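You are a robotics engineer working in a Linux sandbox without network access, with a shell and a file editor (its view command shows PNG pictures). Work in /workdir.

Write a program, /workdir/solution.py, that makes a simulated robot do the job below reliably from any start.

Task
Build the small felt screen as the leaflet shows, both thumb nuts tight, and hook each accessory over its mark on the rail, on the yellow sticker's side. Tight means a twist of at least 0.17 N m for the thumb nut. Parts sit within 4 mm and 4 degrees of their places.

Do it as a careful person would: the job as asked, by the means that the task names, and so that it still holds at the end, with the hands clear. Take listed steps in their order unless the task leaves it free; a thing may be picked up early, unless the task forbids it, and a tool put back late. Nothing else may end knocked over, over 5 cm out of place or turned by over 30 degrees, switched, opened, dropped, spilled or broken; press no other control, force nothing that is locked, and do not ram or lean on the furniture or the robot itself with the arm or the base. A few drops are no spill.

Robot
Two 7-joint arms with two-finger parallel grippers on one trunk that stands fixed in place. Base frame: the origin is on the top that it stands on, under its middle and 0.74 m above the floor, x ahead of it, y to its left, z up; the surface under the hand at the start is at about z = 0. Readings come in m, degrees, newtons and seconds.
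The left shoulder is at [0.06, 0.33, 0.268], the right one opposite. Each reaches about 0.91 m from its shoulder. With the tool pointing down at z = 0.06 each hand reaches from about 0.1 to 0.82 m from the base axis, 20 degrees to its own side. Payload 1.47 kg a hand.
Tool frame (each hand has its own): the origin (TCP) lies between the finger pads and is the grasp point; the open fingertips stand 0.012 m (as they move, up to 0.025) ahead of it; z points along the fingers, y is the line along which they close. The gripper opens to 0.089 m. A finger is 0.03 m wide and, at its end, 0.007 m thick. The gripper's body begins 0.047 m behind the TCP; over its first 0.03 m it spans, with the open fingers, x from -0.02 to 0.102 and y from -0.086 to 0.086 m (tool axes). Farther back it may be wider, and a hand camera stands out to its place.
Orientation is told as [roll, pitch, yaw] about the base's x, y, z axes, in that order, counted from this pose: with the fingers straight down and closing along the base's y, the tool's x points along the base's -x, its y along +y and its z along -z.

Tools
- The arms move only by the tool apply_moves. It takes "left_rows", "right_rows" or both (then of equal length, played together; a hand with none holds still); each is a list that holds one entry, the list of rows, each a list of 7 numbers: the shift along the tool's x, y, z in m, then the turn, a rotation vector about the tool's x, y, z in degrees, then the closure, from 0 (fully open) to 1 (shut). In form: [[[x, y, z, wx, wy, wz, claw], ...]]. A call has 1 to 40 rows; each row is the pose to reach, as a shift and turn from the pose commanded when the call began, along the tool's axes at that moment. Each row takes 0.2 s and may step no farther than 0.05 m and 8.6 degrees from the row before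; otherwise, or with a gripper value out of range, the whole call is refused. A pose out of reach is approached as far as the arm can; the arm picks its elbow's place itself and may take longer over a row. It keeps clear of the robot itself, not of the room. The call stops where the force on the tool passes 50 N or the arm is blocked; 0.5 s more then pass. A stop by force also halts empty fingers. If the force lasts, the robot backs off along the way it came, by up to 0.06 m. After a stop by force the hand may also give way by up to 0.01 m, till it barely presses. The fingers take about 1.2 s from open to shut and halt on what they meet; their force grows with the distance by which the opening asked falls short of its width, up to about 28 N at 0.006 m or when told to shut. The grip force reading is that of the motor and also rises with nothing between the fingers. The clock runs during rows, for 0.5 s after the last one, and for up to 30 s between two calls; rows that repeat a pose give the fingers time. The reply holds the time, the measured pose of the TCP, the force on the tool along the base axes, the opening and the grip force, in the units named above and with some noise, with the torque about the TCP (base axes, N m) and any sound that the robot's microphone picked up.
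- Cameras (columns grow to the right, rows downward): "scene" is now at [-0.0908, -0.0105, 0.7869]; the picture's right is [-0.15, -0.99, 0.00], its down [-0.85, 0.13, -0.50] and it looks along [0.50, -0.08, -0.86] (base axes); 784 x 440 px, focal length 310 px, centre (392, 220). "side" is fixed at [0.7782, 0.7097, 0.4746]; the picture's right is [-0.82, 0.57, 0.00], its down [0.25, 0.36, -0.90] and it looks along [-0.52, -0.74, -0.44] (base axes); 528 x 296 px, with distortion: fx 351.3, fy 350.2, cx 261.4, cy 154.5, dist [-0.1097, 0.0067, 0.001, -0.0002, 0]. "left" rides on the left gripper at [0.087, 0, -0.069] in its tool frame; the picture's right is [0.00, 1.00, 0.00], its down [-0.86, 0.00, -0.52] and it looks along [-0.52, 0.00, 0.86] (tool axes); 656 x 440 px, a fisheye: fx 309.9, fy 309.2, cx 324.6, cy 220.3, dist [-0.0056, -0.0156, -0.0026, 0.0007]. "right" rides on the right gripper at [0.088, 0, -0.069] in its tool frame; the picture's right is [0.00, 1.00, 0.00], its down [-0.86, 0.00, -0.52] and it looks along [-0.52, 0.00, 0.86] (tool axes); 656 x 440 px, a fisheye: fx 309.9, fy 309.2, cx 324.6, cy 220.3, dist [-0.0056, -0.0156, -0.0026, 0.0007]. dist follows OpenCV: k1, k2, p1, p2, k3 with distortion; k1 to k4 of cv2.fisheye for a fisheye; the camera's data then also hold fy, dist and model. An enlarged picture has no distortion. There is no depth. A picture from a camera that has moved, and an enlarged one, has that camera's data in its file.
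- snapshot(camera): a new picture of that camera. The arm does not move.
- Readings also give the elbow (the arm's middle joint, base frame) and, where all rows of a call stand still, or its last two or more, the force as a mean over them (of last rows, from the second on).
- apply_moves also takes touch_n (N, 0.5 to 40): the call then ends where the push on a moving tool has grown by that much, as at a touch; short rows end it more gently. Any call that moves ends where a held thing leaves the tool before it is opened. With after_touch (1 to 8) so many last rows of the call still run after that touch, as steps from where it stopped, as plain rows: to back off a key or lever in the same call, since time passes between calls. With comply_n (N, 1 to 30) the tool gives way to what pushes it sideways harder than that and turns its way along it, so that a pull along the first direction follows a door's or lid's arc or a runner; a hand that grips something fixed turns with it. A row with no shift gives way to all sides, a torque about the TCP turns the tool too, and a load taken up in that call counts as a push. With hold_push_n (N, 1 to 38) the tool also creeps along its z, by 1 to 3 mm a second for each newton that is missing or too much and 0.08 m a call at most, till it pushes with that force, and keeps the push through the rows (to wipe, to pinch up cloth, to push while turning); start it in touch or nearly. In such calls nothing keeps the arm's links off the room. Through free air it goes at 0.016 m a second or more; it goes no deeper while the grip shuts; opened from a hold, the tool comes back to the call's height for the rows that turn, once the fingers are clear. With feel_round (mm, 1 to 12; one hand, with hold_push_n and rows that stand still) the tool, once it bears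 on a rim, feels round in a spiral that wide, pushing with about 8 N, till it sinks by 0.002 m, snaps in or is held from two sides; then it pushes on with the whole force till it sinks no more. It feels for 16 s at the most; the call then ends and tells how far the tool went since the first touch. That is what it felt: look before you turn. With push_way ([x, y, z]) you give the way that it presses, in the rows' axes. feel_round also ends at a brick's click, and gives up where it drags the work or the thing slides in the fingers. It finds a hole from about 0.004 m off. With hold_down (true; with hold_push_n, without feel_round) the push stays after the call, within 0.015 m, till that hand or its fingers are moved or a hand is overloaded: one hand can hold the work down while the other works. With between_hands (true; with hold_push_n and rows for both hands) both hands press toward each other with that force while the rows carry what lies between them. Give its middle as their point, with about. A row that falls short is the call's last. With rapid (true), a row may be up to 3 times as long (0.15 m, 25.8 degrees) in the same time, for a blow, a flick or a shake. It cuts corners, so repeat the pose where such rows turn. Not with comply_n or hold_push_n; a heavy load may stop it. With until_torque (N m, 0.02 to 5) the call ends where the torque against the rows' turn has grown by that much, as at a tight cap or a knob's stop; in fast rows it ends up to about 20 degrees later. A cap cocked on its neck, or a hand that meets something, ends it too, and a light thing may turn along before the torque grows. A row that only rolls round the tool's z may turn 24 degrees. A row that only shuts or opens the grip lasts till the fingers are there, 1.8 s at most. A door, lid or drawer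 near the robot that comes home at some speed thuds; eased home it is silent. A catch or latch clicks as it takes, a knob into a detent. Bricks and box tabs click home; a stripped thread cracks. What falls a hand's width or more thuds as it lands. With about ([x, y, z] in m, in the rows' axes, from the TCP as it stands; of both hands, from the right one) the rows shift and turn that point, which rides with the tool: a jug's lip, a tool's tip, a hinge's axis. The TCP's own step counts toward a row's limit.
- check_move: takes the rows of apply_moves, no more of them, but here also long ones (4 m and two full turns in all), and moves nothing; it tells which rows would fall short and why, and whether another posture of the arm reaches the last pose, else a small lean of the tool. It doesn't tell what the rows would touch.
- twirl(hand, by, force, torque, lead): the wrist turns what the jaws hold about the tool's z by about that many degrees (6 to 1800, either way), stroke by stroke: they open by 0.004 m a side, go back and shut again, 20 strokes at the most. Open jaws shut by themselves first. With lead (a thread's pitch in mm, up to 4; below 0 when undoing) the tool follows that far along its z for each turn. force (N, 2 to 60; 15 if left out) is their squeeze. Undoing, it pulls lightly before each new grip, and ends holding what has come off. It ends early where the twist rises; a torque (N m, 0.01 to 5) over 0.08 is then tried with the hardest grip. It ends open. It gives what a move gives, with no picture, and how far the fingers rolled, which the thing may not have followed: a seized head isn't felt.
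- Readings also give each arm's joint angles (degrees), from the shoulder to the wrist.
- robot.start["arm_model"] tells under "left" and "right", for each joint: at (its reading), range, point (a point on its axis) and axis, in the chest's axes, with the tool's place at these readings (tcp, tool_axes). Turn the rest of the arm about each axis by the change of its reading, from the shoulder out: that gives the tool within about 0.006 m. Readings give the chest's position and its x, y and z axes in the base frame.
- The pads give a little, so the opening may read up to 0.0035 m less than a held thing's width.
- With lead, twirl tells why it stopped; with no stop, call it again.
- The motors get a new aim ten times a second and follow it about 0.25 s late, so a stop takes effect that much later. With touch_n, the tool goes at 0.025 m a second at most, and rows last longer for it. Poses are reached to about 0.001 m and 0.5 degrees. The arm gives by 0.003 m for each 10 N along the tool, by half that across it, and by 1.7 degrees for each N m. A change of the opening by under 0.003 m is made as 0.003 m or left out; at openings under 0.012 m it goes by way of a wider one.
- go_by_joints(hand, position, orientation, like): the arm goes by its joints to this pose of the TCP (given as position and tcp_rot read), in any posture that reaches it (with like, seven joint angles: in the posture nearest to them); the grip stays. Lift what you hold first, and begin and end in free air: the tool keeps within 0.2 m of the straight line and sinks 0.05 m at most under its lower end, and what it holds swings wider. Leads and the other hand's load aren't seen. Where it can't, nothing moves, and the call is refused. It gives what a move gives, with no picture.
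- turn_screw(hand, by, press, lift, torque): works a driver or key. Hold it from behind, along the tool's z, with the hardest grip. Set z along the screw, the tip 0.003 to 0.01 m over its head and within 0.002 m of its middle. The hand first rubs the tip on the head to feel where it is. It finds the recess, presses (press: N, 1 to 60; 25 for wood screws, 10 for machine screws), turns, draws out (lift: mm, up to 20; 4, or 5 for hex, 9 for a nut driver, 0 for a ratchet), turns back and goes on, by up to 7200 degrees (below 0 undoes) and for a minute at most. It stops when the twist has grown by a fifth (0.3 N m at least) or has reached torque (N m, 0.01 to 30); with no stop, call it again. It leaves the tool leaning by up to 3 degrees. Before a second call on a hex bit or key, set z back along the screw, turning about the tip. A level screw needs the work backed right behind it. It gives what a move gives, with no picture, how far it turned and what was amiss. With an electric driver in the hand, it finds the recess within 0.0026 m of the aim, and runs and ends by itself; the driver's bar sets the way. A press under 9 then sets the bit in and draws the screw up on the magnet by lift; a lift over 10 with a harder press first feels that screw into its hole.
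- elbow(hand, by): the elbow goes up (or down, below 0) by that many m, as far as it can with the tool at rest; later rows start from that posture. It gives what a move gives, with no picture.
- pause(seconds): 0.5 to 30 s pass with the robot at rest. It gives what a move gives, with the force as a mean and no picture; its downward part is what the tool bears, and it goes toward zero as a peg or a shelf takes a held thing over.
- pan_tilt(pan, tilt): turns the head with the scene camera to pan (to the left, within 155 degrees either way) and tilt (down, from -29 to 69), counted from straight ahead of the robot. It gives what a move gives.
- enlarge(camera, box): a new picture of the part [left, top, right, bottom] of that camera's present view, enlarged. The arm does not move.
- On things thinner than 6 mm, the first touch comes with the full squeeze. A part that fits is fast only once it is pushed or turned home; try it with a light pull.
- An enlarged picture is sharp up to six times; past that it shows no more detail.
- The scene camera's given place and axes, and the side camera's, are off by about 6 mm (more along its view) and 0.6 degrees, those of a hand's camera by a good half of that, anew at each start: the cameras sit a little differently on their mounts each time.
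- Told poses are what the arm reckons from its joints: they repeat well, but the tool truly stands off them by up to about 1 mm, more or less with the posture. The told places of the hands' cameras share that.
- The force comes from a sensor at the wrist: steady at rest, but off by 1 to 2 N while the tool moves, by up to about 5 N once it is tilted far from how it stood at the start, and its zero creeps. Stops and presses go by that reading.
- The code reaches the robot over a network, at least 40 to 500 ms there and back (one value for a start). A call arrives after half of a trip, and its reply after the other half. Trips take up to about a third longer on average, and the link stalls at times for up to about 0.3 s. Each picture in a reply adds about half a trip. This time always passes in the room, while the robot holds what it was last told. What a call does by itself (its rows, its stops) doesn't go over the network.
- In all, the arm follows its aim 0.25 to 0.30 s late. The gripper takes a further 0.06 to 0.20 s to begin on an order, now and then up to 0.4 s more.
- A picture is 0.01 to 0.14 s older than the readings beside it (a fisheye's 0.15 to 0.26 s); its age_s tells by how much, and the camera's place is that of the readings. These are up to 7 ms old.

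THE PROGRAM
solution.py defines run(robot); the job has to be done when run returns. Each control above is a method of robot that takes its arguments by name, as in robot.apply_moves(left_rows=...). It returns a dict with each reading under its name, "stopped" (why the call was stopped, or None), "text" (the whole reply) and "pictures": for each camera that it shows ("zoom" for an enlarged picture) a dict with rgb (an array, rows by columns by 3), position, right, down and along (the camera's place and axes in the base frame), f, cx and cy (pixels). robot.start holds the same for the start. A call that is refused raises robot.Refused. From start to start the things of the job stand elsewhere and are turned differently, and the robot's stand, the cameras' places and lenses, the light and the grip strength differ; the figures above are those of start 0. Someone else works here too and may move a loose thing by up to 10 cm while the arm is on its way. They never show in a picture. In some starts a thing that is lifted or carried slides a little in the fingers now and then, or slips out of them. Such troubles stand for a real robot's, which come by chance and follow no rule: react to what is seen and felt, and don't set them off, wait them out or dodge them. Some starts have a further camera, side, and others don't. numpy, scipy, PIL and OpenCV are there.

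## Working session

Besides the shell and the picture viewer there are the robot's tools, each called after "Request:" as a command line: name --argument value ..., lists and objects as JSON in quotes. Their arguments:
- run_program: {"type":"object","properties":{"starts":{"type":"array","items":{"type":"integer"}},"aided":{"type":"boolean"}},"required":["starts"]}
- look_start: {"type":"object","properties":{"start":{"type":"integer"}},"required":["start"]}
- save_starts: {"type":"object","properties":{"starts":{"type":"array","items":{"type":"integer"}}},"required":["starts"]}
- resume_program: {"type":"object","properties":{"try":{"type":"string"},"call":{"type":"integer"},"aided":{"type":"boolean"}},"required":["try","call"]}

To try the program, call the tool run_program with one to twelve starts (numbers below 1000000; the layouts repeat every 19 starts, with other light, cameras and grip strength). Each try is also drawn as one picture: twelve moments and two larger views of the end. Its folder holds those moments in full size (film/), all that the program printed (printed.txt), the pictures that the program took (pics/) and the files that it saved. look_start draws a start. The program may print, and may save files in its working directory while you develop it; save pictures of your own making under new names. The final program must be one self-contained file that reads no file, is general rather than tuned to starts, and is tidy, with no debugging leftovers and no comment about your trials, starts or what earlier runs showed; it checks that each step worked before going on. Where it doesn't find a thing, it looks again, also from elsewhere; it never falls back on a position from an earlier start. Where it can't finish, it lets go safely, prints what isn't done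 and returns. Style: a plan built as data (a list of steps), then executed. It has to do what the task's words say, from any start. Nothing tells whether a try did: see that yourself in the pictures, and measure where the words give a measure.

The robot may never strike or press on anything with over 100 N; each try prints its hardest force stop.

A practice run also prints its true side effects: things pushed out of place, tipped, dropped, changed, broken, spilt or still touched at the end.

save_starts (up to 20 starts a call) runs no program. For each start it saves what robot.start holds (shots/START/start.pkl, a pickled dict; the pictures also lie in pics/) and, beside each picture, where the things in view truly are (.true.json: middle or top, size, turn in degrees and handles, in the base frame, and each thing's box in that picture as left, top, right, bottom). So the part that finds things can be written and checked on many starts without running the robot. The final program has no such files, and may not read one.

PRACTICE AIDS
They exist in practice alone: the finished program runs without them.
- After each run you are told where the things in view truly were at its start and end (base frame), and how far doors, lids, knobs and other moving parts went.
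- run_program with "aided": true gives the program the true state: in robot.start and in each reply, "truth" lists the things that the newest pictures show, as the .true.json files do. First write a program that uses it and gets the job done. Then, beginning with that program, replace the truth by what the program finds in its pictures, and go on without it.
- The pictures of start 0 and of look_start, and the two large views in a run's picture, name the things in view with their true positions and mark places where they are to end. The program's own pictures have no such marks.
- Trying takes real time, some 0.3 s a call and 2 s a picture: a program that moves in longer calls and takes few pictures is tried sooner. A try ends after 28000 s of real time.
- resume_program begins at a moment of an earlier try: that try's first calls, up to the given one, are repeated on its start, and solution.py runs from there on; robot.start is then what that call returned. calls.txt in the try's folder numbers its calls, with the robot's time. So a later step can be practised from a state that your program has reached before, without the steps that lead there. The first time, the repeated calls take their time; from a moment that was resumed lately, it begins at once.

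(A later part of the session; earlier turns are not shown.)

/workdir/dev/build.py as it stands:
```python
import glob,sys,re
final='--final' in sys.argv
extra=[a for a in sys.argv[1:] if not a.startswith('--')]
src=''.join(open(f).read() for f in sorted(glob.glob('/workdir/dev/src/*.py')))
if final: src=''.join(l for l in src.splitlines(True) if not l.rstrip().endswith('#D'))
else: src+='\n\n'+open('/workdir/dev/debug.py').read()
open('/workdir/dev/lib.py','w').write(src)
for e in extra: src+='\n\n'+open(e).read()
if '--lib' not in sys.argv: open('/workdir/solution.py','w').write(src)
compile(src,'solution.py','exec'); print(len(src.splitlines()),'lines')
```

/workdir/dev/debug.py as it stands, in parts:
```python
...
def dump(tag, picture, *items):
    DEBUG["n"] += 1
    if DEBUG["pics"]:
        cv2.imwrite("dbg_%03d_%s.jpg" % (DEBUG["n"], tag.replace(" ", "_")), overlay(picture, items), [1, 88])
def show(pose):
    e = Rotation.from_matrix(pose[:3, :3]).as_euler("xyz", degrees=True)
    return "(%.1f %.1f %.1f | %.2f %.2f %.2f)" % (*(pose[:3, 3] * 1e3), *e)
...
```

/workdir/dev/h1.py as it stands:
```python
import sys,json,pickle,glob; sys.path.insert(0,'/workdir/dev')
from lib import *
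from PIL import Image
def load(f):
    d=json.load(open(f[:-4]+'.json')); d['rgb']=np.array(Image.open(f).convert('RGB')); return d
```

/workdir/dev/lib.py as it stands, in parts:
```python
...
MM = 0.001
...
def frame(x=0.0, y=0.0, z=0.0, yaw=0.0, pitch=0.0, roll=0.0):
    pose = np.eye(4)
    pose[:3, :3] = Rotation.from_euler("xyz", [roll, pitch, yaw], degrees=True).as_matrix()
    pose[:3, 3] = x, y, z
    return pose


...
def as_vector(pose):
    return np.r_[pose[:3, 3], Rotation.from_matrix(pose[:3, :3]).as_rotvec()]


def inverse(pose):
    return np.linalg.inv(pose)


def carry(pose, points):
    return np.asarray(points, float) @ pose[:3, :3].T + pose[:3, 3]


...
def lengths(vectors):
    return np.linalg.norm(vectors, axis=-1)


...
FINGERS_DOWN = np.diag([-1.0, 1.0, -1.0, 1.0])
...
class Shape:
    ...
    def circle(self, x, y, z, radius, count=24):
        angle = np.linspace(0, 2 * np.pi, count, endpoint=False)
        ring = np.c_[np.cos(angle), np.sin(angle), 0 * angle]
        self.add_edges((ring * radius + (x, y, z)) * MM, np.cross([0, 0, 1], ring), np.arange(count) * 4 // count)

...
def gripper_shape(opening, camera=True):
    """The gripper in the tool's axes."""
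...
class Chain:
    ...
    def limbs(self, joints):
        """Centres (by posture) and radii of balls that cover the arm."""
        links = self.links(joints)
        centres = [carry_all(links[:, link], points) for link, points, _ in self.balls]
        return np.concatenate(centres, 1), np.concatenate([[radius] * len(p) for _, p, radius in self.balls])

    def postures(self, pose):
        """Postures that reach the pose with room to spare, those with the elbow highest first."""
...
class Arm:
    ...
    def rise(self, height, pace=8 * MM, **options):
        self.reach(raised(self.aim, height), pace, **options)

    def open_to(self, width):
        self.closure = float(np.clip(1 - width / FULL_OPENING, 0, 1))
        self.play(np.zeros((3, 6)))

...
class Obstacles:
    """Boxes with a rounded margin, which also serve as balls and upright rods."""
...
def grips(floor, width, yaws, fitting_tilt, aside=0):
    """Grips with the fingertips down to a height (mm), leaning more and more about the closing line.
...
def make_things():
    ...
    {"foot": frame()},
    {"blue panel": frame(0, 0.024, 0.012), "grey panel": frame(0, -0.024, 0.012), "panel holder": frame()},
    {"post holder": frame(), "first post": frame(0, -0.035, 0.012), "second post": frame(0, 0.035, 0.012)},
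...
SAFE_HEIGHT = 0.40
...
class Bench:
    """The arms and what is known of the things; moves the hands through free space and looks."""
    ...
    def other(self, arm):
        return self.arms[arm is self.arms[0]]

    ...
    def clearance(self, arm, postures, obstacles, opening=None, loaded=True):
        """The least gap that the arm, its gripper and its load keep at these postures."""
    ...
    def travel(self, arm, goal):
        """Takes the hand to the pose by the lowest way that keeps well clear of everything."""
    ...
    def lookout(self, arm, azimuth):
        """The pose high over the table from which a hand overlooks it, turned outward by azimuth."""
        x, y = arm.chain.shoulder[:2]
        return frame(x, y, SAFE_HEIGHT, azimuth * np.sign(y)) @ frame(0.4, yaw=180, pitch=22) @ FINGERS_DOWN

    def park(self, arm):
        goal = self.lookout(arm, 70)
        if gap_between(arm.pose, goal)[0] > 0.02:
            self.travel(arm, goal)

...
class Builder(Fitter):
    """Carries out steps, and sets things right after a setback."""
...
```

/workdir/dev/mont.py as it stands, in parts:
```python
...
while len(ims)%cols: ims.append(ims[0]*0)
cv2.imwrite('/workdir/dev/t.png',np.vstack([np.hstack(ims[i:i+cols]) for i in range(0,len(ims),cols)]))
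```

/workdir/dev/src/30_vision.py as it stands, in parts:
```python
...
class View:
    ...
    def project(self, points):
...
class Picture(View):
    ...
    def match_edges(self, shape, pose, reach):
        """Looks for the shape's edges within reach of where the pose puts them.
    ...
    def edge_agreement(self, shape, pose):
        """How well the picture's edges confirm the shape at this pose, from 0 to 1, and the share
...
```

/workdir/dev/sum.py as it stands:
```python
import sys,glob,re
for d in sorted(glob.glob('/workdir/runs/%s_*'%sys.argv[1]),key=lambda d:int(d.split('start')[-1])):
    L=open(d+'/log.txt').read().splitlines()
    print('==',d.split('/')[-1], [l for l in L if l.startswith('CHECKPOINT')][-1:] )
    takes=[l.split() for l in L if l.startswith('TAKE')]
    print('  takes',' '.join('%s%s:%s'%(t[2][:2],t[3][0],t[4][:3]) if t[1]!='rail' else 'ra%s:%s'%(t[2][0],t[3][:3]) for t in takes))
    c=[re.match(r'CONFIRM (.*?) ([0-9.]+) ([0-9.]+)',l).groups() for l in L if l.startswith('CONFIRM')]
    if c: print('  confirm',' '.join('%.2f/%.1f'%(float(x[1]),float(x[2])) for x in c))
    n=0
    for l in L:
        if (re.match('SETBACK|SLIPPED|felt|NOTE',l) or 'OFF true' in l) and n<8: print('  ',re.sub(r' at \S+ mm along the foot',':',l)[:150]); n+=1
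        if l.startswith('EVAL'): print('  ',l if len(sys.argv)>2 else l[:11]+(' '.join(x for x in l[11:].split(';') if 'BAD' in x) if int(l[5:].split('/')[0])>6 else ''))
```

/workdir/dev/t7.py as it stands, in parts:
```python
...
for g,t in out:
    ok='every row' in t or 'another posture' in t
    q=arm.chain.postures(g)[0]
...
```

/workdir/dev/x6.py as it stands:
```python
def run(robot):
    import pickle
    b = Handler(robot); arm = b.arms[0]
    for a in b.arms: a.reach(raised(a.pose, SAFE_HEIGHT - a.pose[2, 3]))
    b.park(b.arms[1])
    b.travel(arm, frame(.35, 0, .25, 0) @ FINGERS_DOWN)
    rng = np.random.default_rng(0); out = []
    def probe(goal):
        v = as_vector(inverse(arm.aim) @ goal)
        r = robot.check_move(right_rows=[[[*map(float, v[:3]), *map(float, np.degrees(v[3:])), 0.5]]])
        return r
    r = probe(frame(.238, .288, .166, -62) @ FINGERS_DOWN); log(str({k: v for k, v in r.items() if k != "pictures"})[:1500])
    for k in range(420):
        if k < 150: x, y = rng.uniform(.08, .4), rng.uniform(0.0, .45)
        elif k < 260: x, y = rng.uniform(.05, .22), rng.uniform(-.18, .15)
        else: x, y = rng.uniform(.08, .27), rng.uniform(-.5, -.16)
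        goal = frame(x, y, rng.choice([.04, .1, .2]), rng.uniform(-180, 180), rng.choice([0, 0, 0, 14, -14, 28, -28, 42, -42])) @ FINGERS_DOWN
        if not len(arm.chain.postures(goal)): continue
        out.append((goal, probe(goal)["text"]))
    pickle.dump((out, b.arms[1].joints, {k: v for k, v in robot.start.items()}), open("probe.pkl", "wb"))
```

```bash
cd /workdir && cat > dev/h2.py <<'E'
from h1 import *
st=pickle.load(open('/workdir/runs/022_start0/ck_step1.pkl','rb'))
mount=st['arms'][0]['mount']; print(show(mount))
T=make_things(); th=T['grey panel']; hold=inverse(th.grips[0].pose)
ims=[]
for f in ('213_right','278_right'):
    d=load('/workdir/runs/022_start0/pics/%s.png'%f)
    p=Picture(d,mount,lambda:[(gripper_shape(.006,camera=False),np.eye(4))])
    print(p.edge_agreement(th.shape,hold))
    pts,off,lev,dis,_=p.match_edges(th.shape,hold,1.5*MM)
    print(np.c_[carry(inverse(hold),pts)*1e3,off*1e3,dis].round(2))
    im=cv2.resize(d['rgb'][:,250:400,::-1],None,fx=2.5,fy=2.5,interpolation=cv2.INTER_CUBIC)
    im=(255*(im/255.)**.6).astype(np.uint8)
    for u in p.project(pts): cv2.circle(im,(int((u[0]+.5-250)*2.5),int((u[1]+.5)*2.5)),2,(0,0,255),-1)
    ims.append(im)
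cv2.imwrite('/workdir/dev/t.png',np.hstack(ims))
E
cd dev && python3 h2.py | head -30
```

```text
(81.4 -1.8 -68.3 | -31.50 0.07 90.19)
(np.float32(0.11316833), 0.30952380952380953)
[[-8.869e+01 -4.400e+00  6.590e+01  8.500e-01  1.000e+00]
 [-8.159e+01 -4.400e+00  6.590e+01  7.600e-01  1.000e+00]
 [-7.450e+01 -4.400e+00  6.590e+01  7.600e-01  1.000e+00]
 [-6.740e+01 -4.400e+00  6.590e+01  8.300e-01  1.000e+00]
 [-6.031e+01 -4.400e+00  6.590e+01  7.900e-01  1.000e+00]
 [-5.321e+01 -4.400e+00  6.590e+01  7.100e-01  1.000e+00]
 [-4.612e+01 -4.400e+00  6.590e+01  8.400e-01  1.000e+00]
 [-3.902e+01 -4.400e+00  6.590e+01  8.000e-01  1.000e+00]
 [-3.193e+01 -4.400e+00  6.590e+01  7.300e-01  1.000e+00]
 [-2.483e+01 -4.400e+00  6.590e+01  7.100e-01  1.000e+00]
 [-1.774e+01 -4.400e+00  6.590e+01  8.100e-01  1.000e+00]
 [ 5.321e+01 -4.400e+00  6.590e+01  1.080e+00  1.000e+00]
 [ 6.031e+01 -4.400e+00  6.590e+01  9.900e-01  1.000e+00]
 [-8.869e+01  4.400e+00  6.590e+01  4.300e-01  0.000e+00]
 [-8.159e+01  4.400e+00  6.590e+01 -1.300e-01  7.000e-02]
 [-7.450e+01  4.400e+00  6.590e+01 -1.100e-01  0.000e+00]
 [-6.740e+01  4.400e+00  6.590e+01  9.000e-02  4.100e-01]
 [-6.031e+01  4.400e+00  6.590e+01  5.300e-01  0.000e+00]
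 [-5.321e+01  4.400e+00  6.590e+01 -1.600e-01  1.000e+00]
 [-4.612e+01  4.400e+00  6.590e+01 -6.300e-01  1.000e+00]
 [-3.902e+01  4.400e+00  6.590e+01 -3.000e-02  1.000e+00]
 [-3.193e+01  4.400e+00  6.590e+01 -1.250e+00  1.000e+00]
 [-2.483e+01  4.400e+00  6.590e+01 -1.360e+00  1.000e+00]
 [-1.774e+01  4.400e+00  6.590e+01 -1.170e+00  1.000e+00]
 [ 5.321e+01  4.400e+00  6.590e+01 -1.390e+00  1.000e+00]
 [ 6.031e+01  4.400e+00  6.590e+01 -1.310e+00  1.000e+00]]
(np.float32(0.06342649), 0.30952380952380953)
[[-8.869e+01 -4.400e+00  6.590e+01  8.900e-01  1.000e+00]
```

View /workdir/dev/t.png

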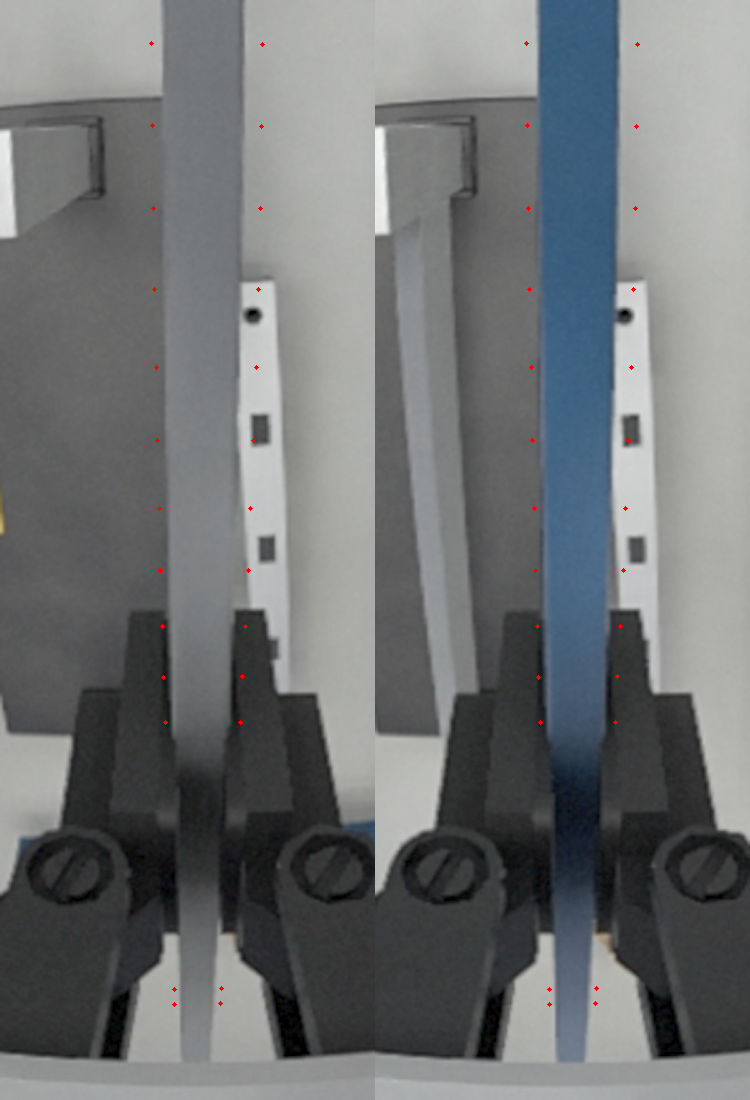

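```bash
cd /workdir
grep -n -B22 -A3 "^SLIPPED" runs/022_start4/log.txt | cut -c1-200; grep -B3 -A3 "left the tool" runs/022_start4/calls.txt | head
```

```text
654-  apply_moves left  (197.1 705.9 400.1 | -179.90 -22.00 70.30) [1.2, 0.4, 0.9] 0.0392 
655-  apply_moves right  (197.3 -706.9 399.1 | -180.00 -21.90 -69.90) [0.61, 0.51, 1.12] 0.0395 
656-travel right (280.2 312.8 197.5 | 180.00 0.00 -63.43) gap 0.0181
657-  go_by_joints right  (456.4 -605.2 395.6 | -171.10 -14.10 -69.80) [0.4, 0.5, 1.2] 0.0395 
658-  go_by_joints right  (624.0 -321.7 358.9 | -170.40 -5.00 -67.30) [0.7, 0.5, 1.0] 0.0395 
659-  go_by_joints right  (573.9 40.6 290.9 | -174.60 0.40 -65.10) [0.5, 0.2, 1.0] 0.0395 
660-  go_by_joints right  (280.5 311.5 197.5 | -179.70 -0.20 -63.40) [0.6, 0.0, 0.6] 0.0395 
661-  apply_moves right  (280.0 314.0 197.2 | 179.60 0.30 -63.50) [0.2, 0.0, 0.8] 0.0395 
662-match 0.69 (287.8 279.4 0.1 | 0.02 -0.00 117.58) moved (0.9 -1.3 0.1 | 0.02 -0.00 1.01)
663-travel right (287.8 279.4 143.1 | 179.98 0.00 -62.42) gap 0.0185
664-  go_by_joints right  (288.1 279.3 143.6 | 179.90 -0.10 -62.50) [0.6, 0.0, 0.7] 0.0395 
665-  apply_moves right  (287.2 279.5 143.0 | 179.90 0.00 -62.50) [0.5, 0.1, 0.8] 0.0395 
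666-last look 0.85 (0.3 0.4 -0.1 | 0.05 -0.02 0.10) true-est -1.6 -0.9 0.5 tilt 0/0.1
667-  apply_moves right {'touch_n': 6} (287.4 279.8 103.8 | 179.90 -0.10 -62.50) [0.3, 0.0, 0.8] 0.0395 
668-  apply_moves right  (287.4 279.8 104.0 | 179.90 0.00 -62.50) [0.29, -0.1, 1.05] 0.0269 
669-  apply_moves right  (287.6 279.6 133.6 | 179.90 -0.10 -62.50) [0.6, -0.1, 0.1] 0.0269 
670-travel right (244.7 -133.9 313.2 | 179.86 -0.25 -60.34) gap 0.02
671-  go_by_joints right  (286.7 279.9 219.0 | 179.90 -0.10 -62.50) [0.3, 0.2, 0.1] 0.0269 
672-  go_by_joints right  (310.1 182.1 292.7 | 180.00 -0.20 -61.80) [0.3, 0.1, 0.0] 0.0269 
673-  go_by_joints right  (307.9 70.5 334.8 | 179.70 -0.10 -61.40) [0.4, 0.1, 0.4] 0.0269 
674-  go_by_joints right  (283.0 -38.5 341.5 | 179.80 -0.10 -60.90) [0.2, -0.1, 0.6] 0.0269 
675-  go_by_joints right  (245.7 -130.8 314.5 | -179.80 0.10 -60.40) [0.4, -0.3, 0.8] 0.0 stopped (right hand): the held thing left the tool; the commanded pose is now the measured one
676:SLIPPED pen cup (246.1 -130.7 210.5 | -0.24 -0.12 119.78) from (287.3 279.5 0.0 | 0.06 -0.02 117.68)
677-SETBACK pen cup at -96 mm along the foot the pen cup slipped out of the fingers
678-TAKE pen cup right 1.48 (0.0 0.0 104.0 | 180.00 0.00 180.00)
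679-  apply_moves right  (245.7 -130.7 314.4 | -179.80 0.10 -60.30) [0.45, -0.29, 0.77] 0.0399 
```

```bash
cd /workdir && grep -B7 "no free way" runs/022_start2/log.txt | head -24| cut -c1-170; echo; grep -B7 "no free way" runs/022_start3/log.txt | head -10| cut -c1-170; echo;  grep -B7 "found no way" runs/022_start3/log.txt | head -18 | cut -c1-170; grep "go_by" runs/022_start3/calls.txt | tail -22 | head -4 | cut -c1-400
```

```text
  apply_moves left  (289.4 -240.1 61.7 | -179.90 -0.30 -44.20) [0.09, -0.39, -0.01] 0.0067 
  apply_moves left  (289.9 -239.7 91.8 | -179.90 -0.20 -44.20) [0.0, -0.5, -0.7] 0.0067 
travel left (410.3 -193.9 270.3 | -179.80 -0.29 -45.52) gap 0.0212
  go_by_joints left  (289.0 -239.8 219.8 | -179.90 -0.20 -44.30) [0.2, -0.5, -0.7] 0.0067 
  go_by_joints left  (410.1 -193.7 269.8 | -179.90 0.00 -45.50) [-0.2, -0.5, -0.9] 0.0067 
  apply_moves left  (410.3 -193.9 270.8 | -179.60 -0.50 -45.40) [0.0, -0.4, -0.7] 0.0067 
travel left (501.6 -216.4 272.5 | -179.80 -0.29 -45.52) gap -inf
SETBACK blue panel at +0 mm along the foot there is no free way for the left hand
  apply_moves left  (410.2 -193.9 300.2 | -179.60 -0.50 -45.40) [0.3, -0.4, -0.7] 0.0067 
travel left (410.3 -193.9 270.3 | -179.80 -0.29 -45.52) gap 0.0216
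  go_by_joints left  (409.9 -193.9 271.0 | -179.60 -0.60 -45.40) [0.1, -0.3, -0.7] 0.0067 
  apply_moves left  (410.1 -193.9 269.8 | -179.90 -0.10 -45.40) [0.0, -0.3, -0.8] 0.0067 
travel left (501.6 -216.4 272.5 | -179.80 -0.29 -45.52) gap -inf
SETBACK blue panel at +0 mm along the foot there is no free way for the left hand
--
  go_by_joints left  (291.1 -236.3 237.2 | 179.90 0.10 134.90) [0.0, -0.3, -1.0] 0.0067 
  go_by_joints left  (270.6 -191.8 380.0 | 179.90 0.10 134.90) [0.0, -0.5, -1.0] 0.0067 
  go_by_joints left  (326.3 -171.9 380.7 | -180.00 0.10 -135.40) [-0.1, -0.3, -0.5] 0.0067 
  go_by_joints left  (378.2 -146.0 380.6 | -179.90 0.30 -45.60) [-0.1, -0.1, -0.6] 0.0067 
  go_by_joints left  (411.2 -193.8 272.3 | -179.90 0.30 -45.70) [-0.1, -0.3, -0.8] 0.0067 
  apply_moves left  (409.3 -194.9 273.3 | -179.60 -0.20 -45.70) [-0.1, -0.3, -0.7] 0.0067 
travel left (501.7 -216.5 274.8 | -179.80 0.04 -45.69) gap -inf
SETBACK blue panel at +0 mm along the foot there is no free way for the left hand
  apply_moves left  (409.3 -194.4 303.0 | -179.60 -0.20 -45.70) [-0.1, -0.2, -0.9] 0.0067 

  go_by_joints left  (304.8 -294.3 139.8 | 179.90 0.00 -1.30) [-0.7, -1.3, 0.5] 0.0228 
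  apply_moves left  (304.8 -294.0 128.1 | 179.80 0.00 -1.30) [-0.3, -0.2, 0.1] 0.0228 
last look 0.97 (0.0 0.1 0.1 | -0.00 -0.00 0.04) true-est 0.3 -0.0 -0.1 tilt 0/0.1
  apply_moves left {'touch_n': 6} (304.8 -293.7 74.7 | 179.80 0.00 -1.30) [-0.4, -0.6, 0.0] 0.0224 
  apply_moves left  (304.8 -293.7 74.8 | 179.80 0.00 -1.30) [-0.43, -0.58, 0.09] 0.0065 
  apply_moves left  (304.6 -293.4 114.8 | 179.80 0.00 -1.30) [-0.3, -0.1, -0.7] 0.0065 
travel left (292.3 -34.5 274.1 | 179.86 -0.07 -94.33) gap -inf
SETBACK grey panel at +0 mm along the foot there is no free way for the left hand
  apply_moves left  (304.7 -293.1 145.1 | 179.80 0.00 -1.30) [-0.3, -0.3, -0.1] 0.0065 
travel left (292.3 -34.5 274.1 | 179.86 -0.07 -94.33) gap -inf

  go_by_joints left  (324.7 532.1 284.7 | -179.70 -2.80 36.70) [0.3, 0.0, 0.3] 0.0376 
  go_by_joints left  (298.6 348.8 196.2 | -179.60 16.20 3.00) [-0.1, -0.3, 0.1] 0.0376 
  go_by_joints left  (175.7 268.2 140.4 | 180.00 35.00 -30.10) [-0.1, -0.2, 0.6] 0.0376 
  go_by_joints left  (175.7 268.1 126.5 | 180.00 35.10 -30.10) [0.1, -0.3, 0.5] 0.0376 
  apply_moves left  (175.7 268.0 126.5 | 179.90 35.00 -30.10) [0.3, -0.5, 0.2] 0.0376 
match 0.93 (144.3 288.2 -0.5 | 0.00 0.01 0.00) moved (1.7 -0.6 -0.5 | 0.00 0.01 0.00)
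travel left (150.7 284.5 71.2 | 179.99 42.01 -30.00) gap 0.0124
SETBACK nut at +150 mm along the foot the left arm cannot do that (it found no way there; nothing moved)
--
TAKE second nut left 7.18 (6.4 -3.7 35.4 | 180.00 42.00 -30.00)
  apply_moves left  (175.4 268.1 156.1 | 179.90 35.00 -30.10) [0.11, -0.04, 0.17] 0.0376 
travel left (177.0 267.7 125.7 | 180.00 35.00 -30.00) gap 0.0224
  go_by_joints left  (177.2 268.2 125.6 | 179.90 35.10 -30.10) [0.3, -0.5, 0.0] 0.0376 
  apply_moves left  (177.3 267.0 125.7 | 179.90 35.00 -30.10) [-0.1, -0.4, -0.1] 0.0376 
match 0.9 (144.2 288.6 -0.7 | 0.00 0.03 0.00) moved (-0.1 0.4 -0.2 | 0.00 0.01 0.00)
travel left (150.7 284.9 71.0 | 179.99 42.02 -30.01) gap 0.0122
SETBACK nut at +150 mm along the foot the left arm cannot do that (it found no way there; nothing moved)
--
383 750.3 s go_by_joints
384 752.5 s go_by_joints
387 756.0 s go_by_joints
388 757.0 s go_by_joints
```

```bash
cd /workdir && grep -l check_move dev/*.py; grep -h -A12 "check_move" dev/x2.py dev/x3.py dev/x6.py 2>/dev/null | head -30; cat > dev/x7.py <<'E'
def run(robot):
    import pickle
    b = Builder(robot)
    for arm in b.arms: arm.rise(SAFE_HEIGHT - arm.pose[2, 3], 20 * MM)
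    for arm in b.arms: b.park(arm)
    rng = np.random.default_rng(1); out = []
    for arm in b.arms:
        b.travel(arm, b.lookout(arm, 0))
        n = 0
        while n < 330:
            if n % 3 == 0: c = arm.chain.shoulder
            elif n % 3 == 1: c = b.other(arm).chain.shoulder
            else: c = np.zeros(3)
            r, a = rng.uniform(.075, .22), rng.uniform(-100, 100)
            p = c[:2] + r * np.array([np.cos(np.radians(a)), np.sin(np.radians(a))])
            if p[0] < .08: continue
            pose = frame(*p, rng.choice([.03, .05, .07, .1, .15, .22, .28]), rng.uniform(0, 360), rng.choice([0, 0, -14, 14, -28, 28, -42, 42])) @ FINGERS_DOWN
            ps = arm.chain.postures(pose)
            if not len(ps): continue
            gap = b.clearance(arm, ps[0], Obstacles(), .04)
            if not -.03 < gap < .05: continue
            if n == 0: arm.open_to(.04)
            v = as_vector(inverse(arm.aim) @ pose)
            rep = robot.check_move(**{arm.side + "_rows": [[[*map(float, v[:3]), *map(float, np.degrees(v[3:])), arm.closure]]]})
            out.append((arm.side, pose, gap, ps, rep["text"], {k: v for k, v in rep.items() if k not in ("text", "pictures")}))
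            n += 1
        b.park(arm)
    pickle.dump((robot.start, out), open("probe.pkl", "wb"))
E
python3 dev/build.py dev/x7.py
```

```text
dev/x6.py
        r = robot.check_move(right_rows=[[[*map(float, v[:3]), *map(float, np.degrees(v[3:])), 0.5]]])
        return r
    r = probe(frame(.238, .288, .166, -62) @ FINGERS_DOWN); log(str({k: v for k, v in r.items() if k != "pictures"})[:1500])
    for k in range(420):
        if k < 150: x, y = rng.uniform(.08, .4), rng.uniform(0.0, .45)
        elif k < 260: x, y = rng.uniform(.05, .22), rng.uniform(-.18, .15)
        else: x, y = rng.uniform(.08, .27), rng.uniform(-.5, -.16)
        goal = frame(x, y, rng.choice([.04, .1, .2]), rng.uniform(-180, 180), rng.choice([0, 0, 0, 14, -14, 28, -28, 42, -42])) @ FINGERS_DOWN
        if not len(arm.chain.postures(goal)): continue
        out.append((goal, probe(goal)["text"]))
    pickle.dump((out, b.arms[1].joints, {k: v for k, v in robot.start.items()}), open("probe.pkl", "wb"))
1806 lines
```

Request:
run_program --starts '[3]'

```text
start 3: the program ran to its end; ended at 292 s after 688 calls; force stops 0; side effects: none; picture: runs/023_start3/film.png
truly, at the start (base frame, m): screen foot middle [0.28, -0.033, 0.016], turned -94.0 degrees; grooved post middle [0.359, -0.45, 0.101], turned -59.0 degrees; grooved post middle [0.419, -0.415, 0.101], turned -59.0 degrees; grey felt panel middle [0.305, -0.294, 0.045], turned -1.0 degrees; blue felt panel middle [0.306, -0.246, 0.045], turned -1.0 degrees; top rail middle [0.433, -0.036, 0.007], turned -91.0 degrees; pen cup middle [0.4, 0.192, 0.047], turned -36.0 degrees; card pocket middle [0.532, 0.366, 0.034], turned -173.0 degrees; clip dish middle [0.4, 0.388, 0.027], turned 157.0 degrees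; headset hook middle [0.505, 0.02, 0.037], turned 11.0 degrees; thumb nut middle [0.145, 0.288, 0.011], turned 39.0 degrees; thumb nut middle [0.136, 0.096, 0.011], turned -179.0 degrees; panel holder middle [0.305, -0.27, 0.014], turned -91.0 degrees; post holder middle [0.389, -0.433, 0.014], turned -59.0 degrees; leaflet middle [0.644, -0.006, 0.133], turned -88.0 degrees
truly, at the end (base frame, m): screen foot middle [0.28, -0.033, 0.016], turned -94.0 degrees; grooved post middle [0.359, -0.45, 0.101], turned -59.0 degrees; grooved post middle [0.419, -0.415, 0.101], turned -59.0 degrees; grey felt panel middle [0.305, -0.294, 0.045], turned -1.0 degrees; blue felt panel middle [0.306, -0.246, 0.045], turned -1.0 degrees; top rail middle [0.433, -0.036, 0.007], turned -91.0 degrees; pen cup middle [0.4, 0.192, 0.047], turned -36.0 degrees; card pocket middle [0.532, 0.366, 0.034], turned -173.0 degrees; clip dish middle [0.4, 0.388, 0.027], turned 157.0 degrees; headset hook middle [0.505, 0.02, 0.037], turned 11.0 degrees; thumb nut middle [0.145, 0.288, 0.011], turned 39.0 degrees; thumb nut middle [0.136, 0.096, 0.011], turned -179.0 degrees
```

```bash
cd /workdir && cat > dev/p1.py <<'E'
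import pickle,collections,re,sys; sys.path.insert(0,'/workdir/dev')
from lib import *
start,out=pickle.load(open('/workdir/runs/023_start3/probe.pkl','rb'))
c=collections.Counter(re.sub(r'-?[0-9.]+','#',o[4]) for o in out)
for k,v in c.most_common(12): print(v,k[:420].replace('\n',' / '))
print(out[0][5]); print([o[5] for o in out if 'another' in o[4] or 'other posture' in o[4]][:1])
E
python3 dev/p1.py
```

```text
550 every row is in reach
20 left hand would fall short: row # (row #: the arm would meet the robot's body; short by # m and # degrees; another posture of the arm reaches the last pose)
19 right hand would fall short: row # (row #: the arm would meet the robot's body; short by # m and # degrees; another posture of the arm reaches the last pose)
18 right hand would fall short: row # (row #: the arm would meet the other arm; short by # m and # degrees; no clear posture reaches the last pose from here; it does with the tool turned by [#, #, #] degrees about the base axes)
10 left hand would fall short: row # (row #: the arm would meet the other arm; short by # m and # degrees; no clear posture reaches the last pose from here; it does with the tool turned by [#, #, #] degrees about the base axes)
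6 right hand would fall short: row # (row #: the arm would meet the robot's body; short by # m and # degrees; no clear posture reaches the last pose from here; it does with the tool turned by [#, #, #] degrees about the base axes)
6 left hand would fall short: row # (row #: the arm would meet the other arm; short by # m and # degrees; no clear posture reaches the last pose from here)
6 left hand would fall short: row # (row #: the arm would meet the robot's body; short by # m and # degrees; no clear posture reaches the last pose from here; it does with the tool turned by [#, #, #] degrees about the base axes)
5 left hand would fall short: row # (row #: the arm would meet the robot's body; short by # m and # degrees; no clear posture reaches the last pose from here)
4 left hand would fall short: row # (row #: joint # at its end (# is at the shoulder); short by # m and # degrees; another posture of the arm reaches the last pose)
3 right hand would fall short: row # (row #: joint #, # at its end (# is at the shoulder); short by # m and # degrees; another posture of the arm reaches the last pose)
3 right hand would fall short: row # (row #: the arm would meet the robot's body; short by # m and # degrees; no clear posture reaches the last pose from here)
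{'stopped': None, 'every row is in reach': ''}
[{'stopped': None, 'right hand would fall short': "row 1 (row 1: the arm would meet the robot's body; short by 0.129 m and 34.0 degrees; another posture of the arm reaches the last pose)"}]
```

```bash
cd /workdir && cat >> dev/p1.py <<'E'
print('----')
class R: pass
r=R(); r.start=start
b=Bench(r); arms={a.side:a for a in b.arms}
rows=[]
for side,pose,gap,ps,text,_ in out:
    a=arms[side]; bad='no clear posture' in text
    skin=gripper_shape(.04).skin; pts=carry(pose,skin); limbs=a.chain.limbs(ps[0])
    def col(c,P,rad=0):
        d=lengths(P.reshape(-1,3)[:,:2]-c[:2])-rad; i=d.argmin(); return d[i],P.reshape(-1,3)[i,2]
    o=b.other(a)
    rows.append((side[0],bad,'other arm' in text,gap,col(a.chain.shoulder,pts),col(o.chain.shoulder,pts),col(o.chain.shoulder,*limbs),col(np.zeros(3),pts),col(np.zeros(3),*limbs),pose))
for lo in range(-30,50,10):
    s=[r for r in rows if lo<=r[3]*1e3<lo+10]; print(lo,len(s),sum(r[1] for r in s))
for r in sorted(rows,key=lambda r:-r[3]):
    if r[1] and r[3]>-.012: print(r[0],'oth' if r[2] else 'bod','gap %.0f'%(r[3]*1e3),'own %.0f@%.0f'%tuple(np.array(r[4])*1e3),'other %.0f@%.0f'%tuple(np.array(r[5])*1e3),'L %.0f@%.0f'%tuple(np.array(r[6])*1e3),'mast %.0f@%.0f'%tuple(np.array(r[7])*1e3),'L %.0f@%.0f'%tuple(np.array(r[8])*1e3),show(r[9]@FINGERS_DOWN))
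E
python3 dev/p1.py | sed -n '/----/,$p'
```

```text
----
-30 82 29
-20 101 16
-10 108 10
0 79 3
10 111 1
20 65 0
30 67 0
40 47 0
r oth gap 16 own 519@365 other 125@402 L 134@540 mast 249@365 L 86@567 (215.4 231.2 280.0 | 0.00 0.00 139.22)
l bod gap 8 own 398@307 other 143@346 L 166@439 mast 95@390 L 94@566 (103.3 -121.2 280.0 | 0.00 28.00 -21.45)
l oth gap 4 own 410@307 other 136@351 L 155@439 mast 135@266 L 94@565 (110.2 -125.9 280.0 | 0.00 -28.00 150.91)
l bod gap 3 own 553@247 other 129@330 L 217@379 mast 286@330 L 129@513 (236.0 -254.3 220.0 | 0.00 28.00 -8.89)
l bod gap -0 own 62@55 other 660@23 L 532@553 mast 359@23 L 201@553 (181.6 352.7 30.0 | 0.00 -42.00 -85.61)
r oth gap -2 own 411@325 other 132@310 L 202@395 mast 153@366 L 87@496 (180.2 153.5 220.0 | -0.00 14.00 -86.56)
r bod gap -2 own 74@56 other 681@97 L 511@506 mast 381@97 L 177@506 (137.5 -402.6 70.0 | 0.00 -28.00 158.46)
l bod gap -2 own 390@213 other 134@314 L 136@383 mast 87@344 L 87@530 (83.4 -98.0 220.0 | 0.00 42.00 -43.04)
r oth gap -3 own 473@385 other 127@333 L 159@455 mast 199@426 L 84@555 (196.3 213.1 280.0 | 0.00 14.00 -93.89)
l bod gap -4 own 58@23 other 457@124 L 397@223 mast 172@124 L 157@223 (130.5 266.6 30.0 | 0.00 -42.00 107.07)
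l bod gap -9 own 66@96 other 696@93 L 443@521 mast 382@93 L 114@521 (138.8 395.6 100.0 | 0.00 -42.00 -80.14)
r bod gap -9 own 53@63 other 610@95 L 570@544 mast 317@63 L 234@544 (149.7 -322.5 70.0 | 0.00 -42.00 155.75)
l oth gap -9 own 405@314 other 120@344 L 231@354 mast 165@270 L 107@472 (141.9 -190.7 220.0 | 0.00 42.00 49.80)
l oth gap -9 own 538@426 other 83@370 L 151@454 mast 276@361 L 101@569 (212.5 -274.6 280.0 | 0.00 14.00 50.13)
r bod gap -10 own 53@93 other 616@194 L 585@268 mast 325@136 L 260@268 (143.3 -367.3 100.0 | 0.00 -42.00 -152.77)
r oth gap -11 own 419@402 other 135@440 L 149@540 mast 135@402 L 47@558 (128.4 143.6 280.0 | 0.00 0.00 -126.73)
```

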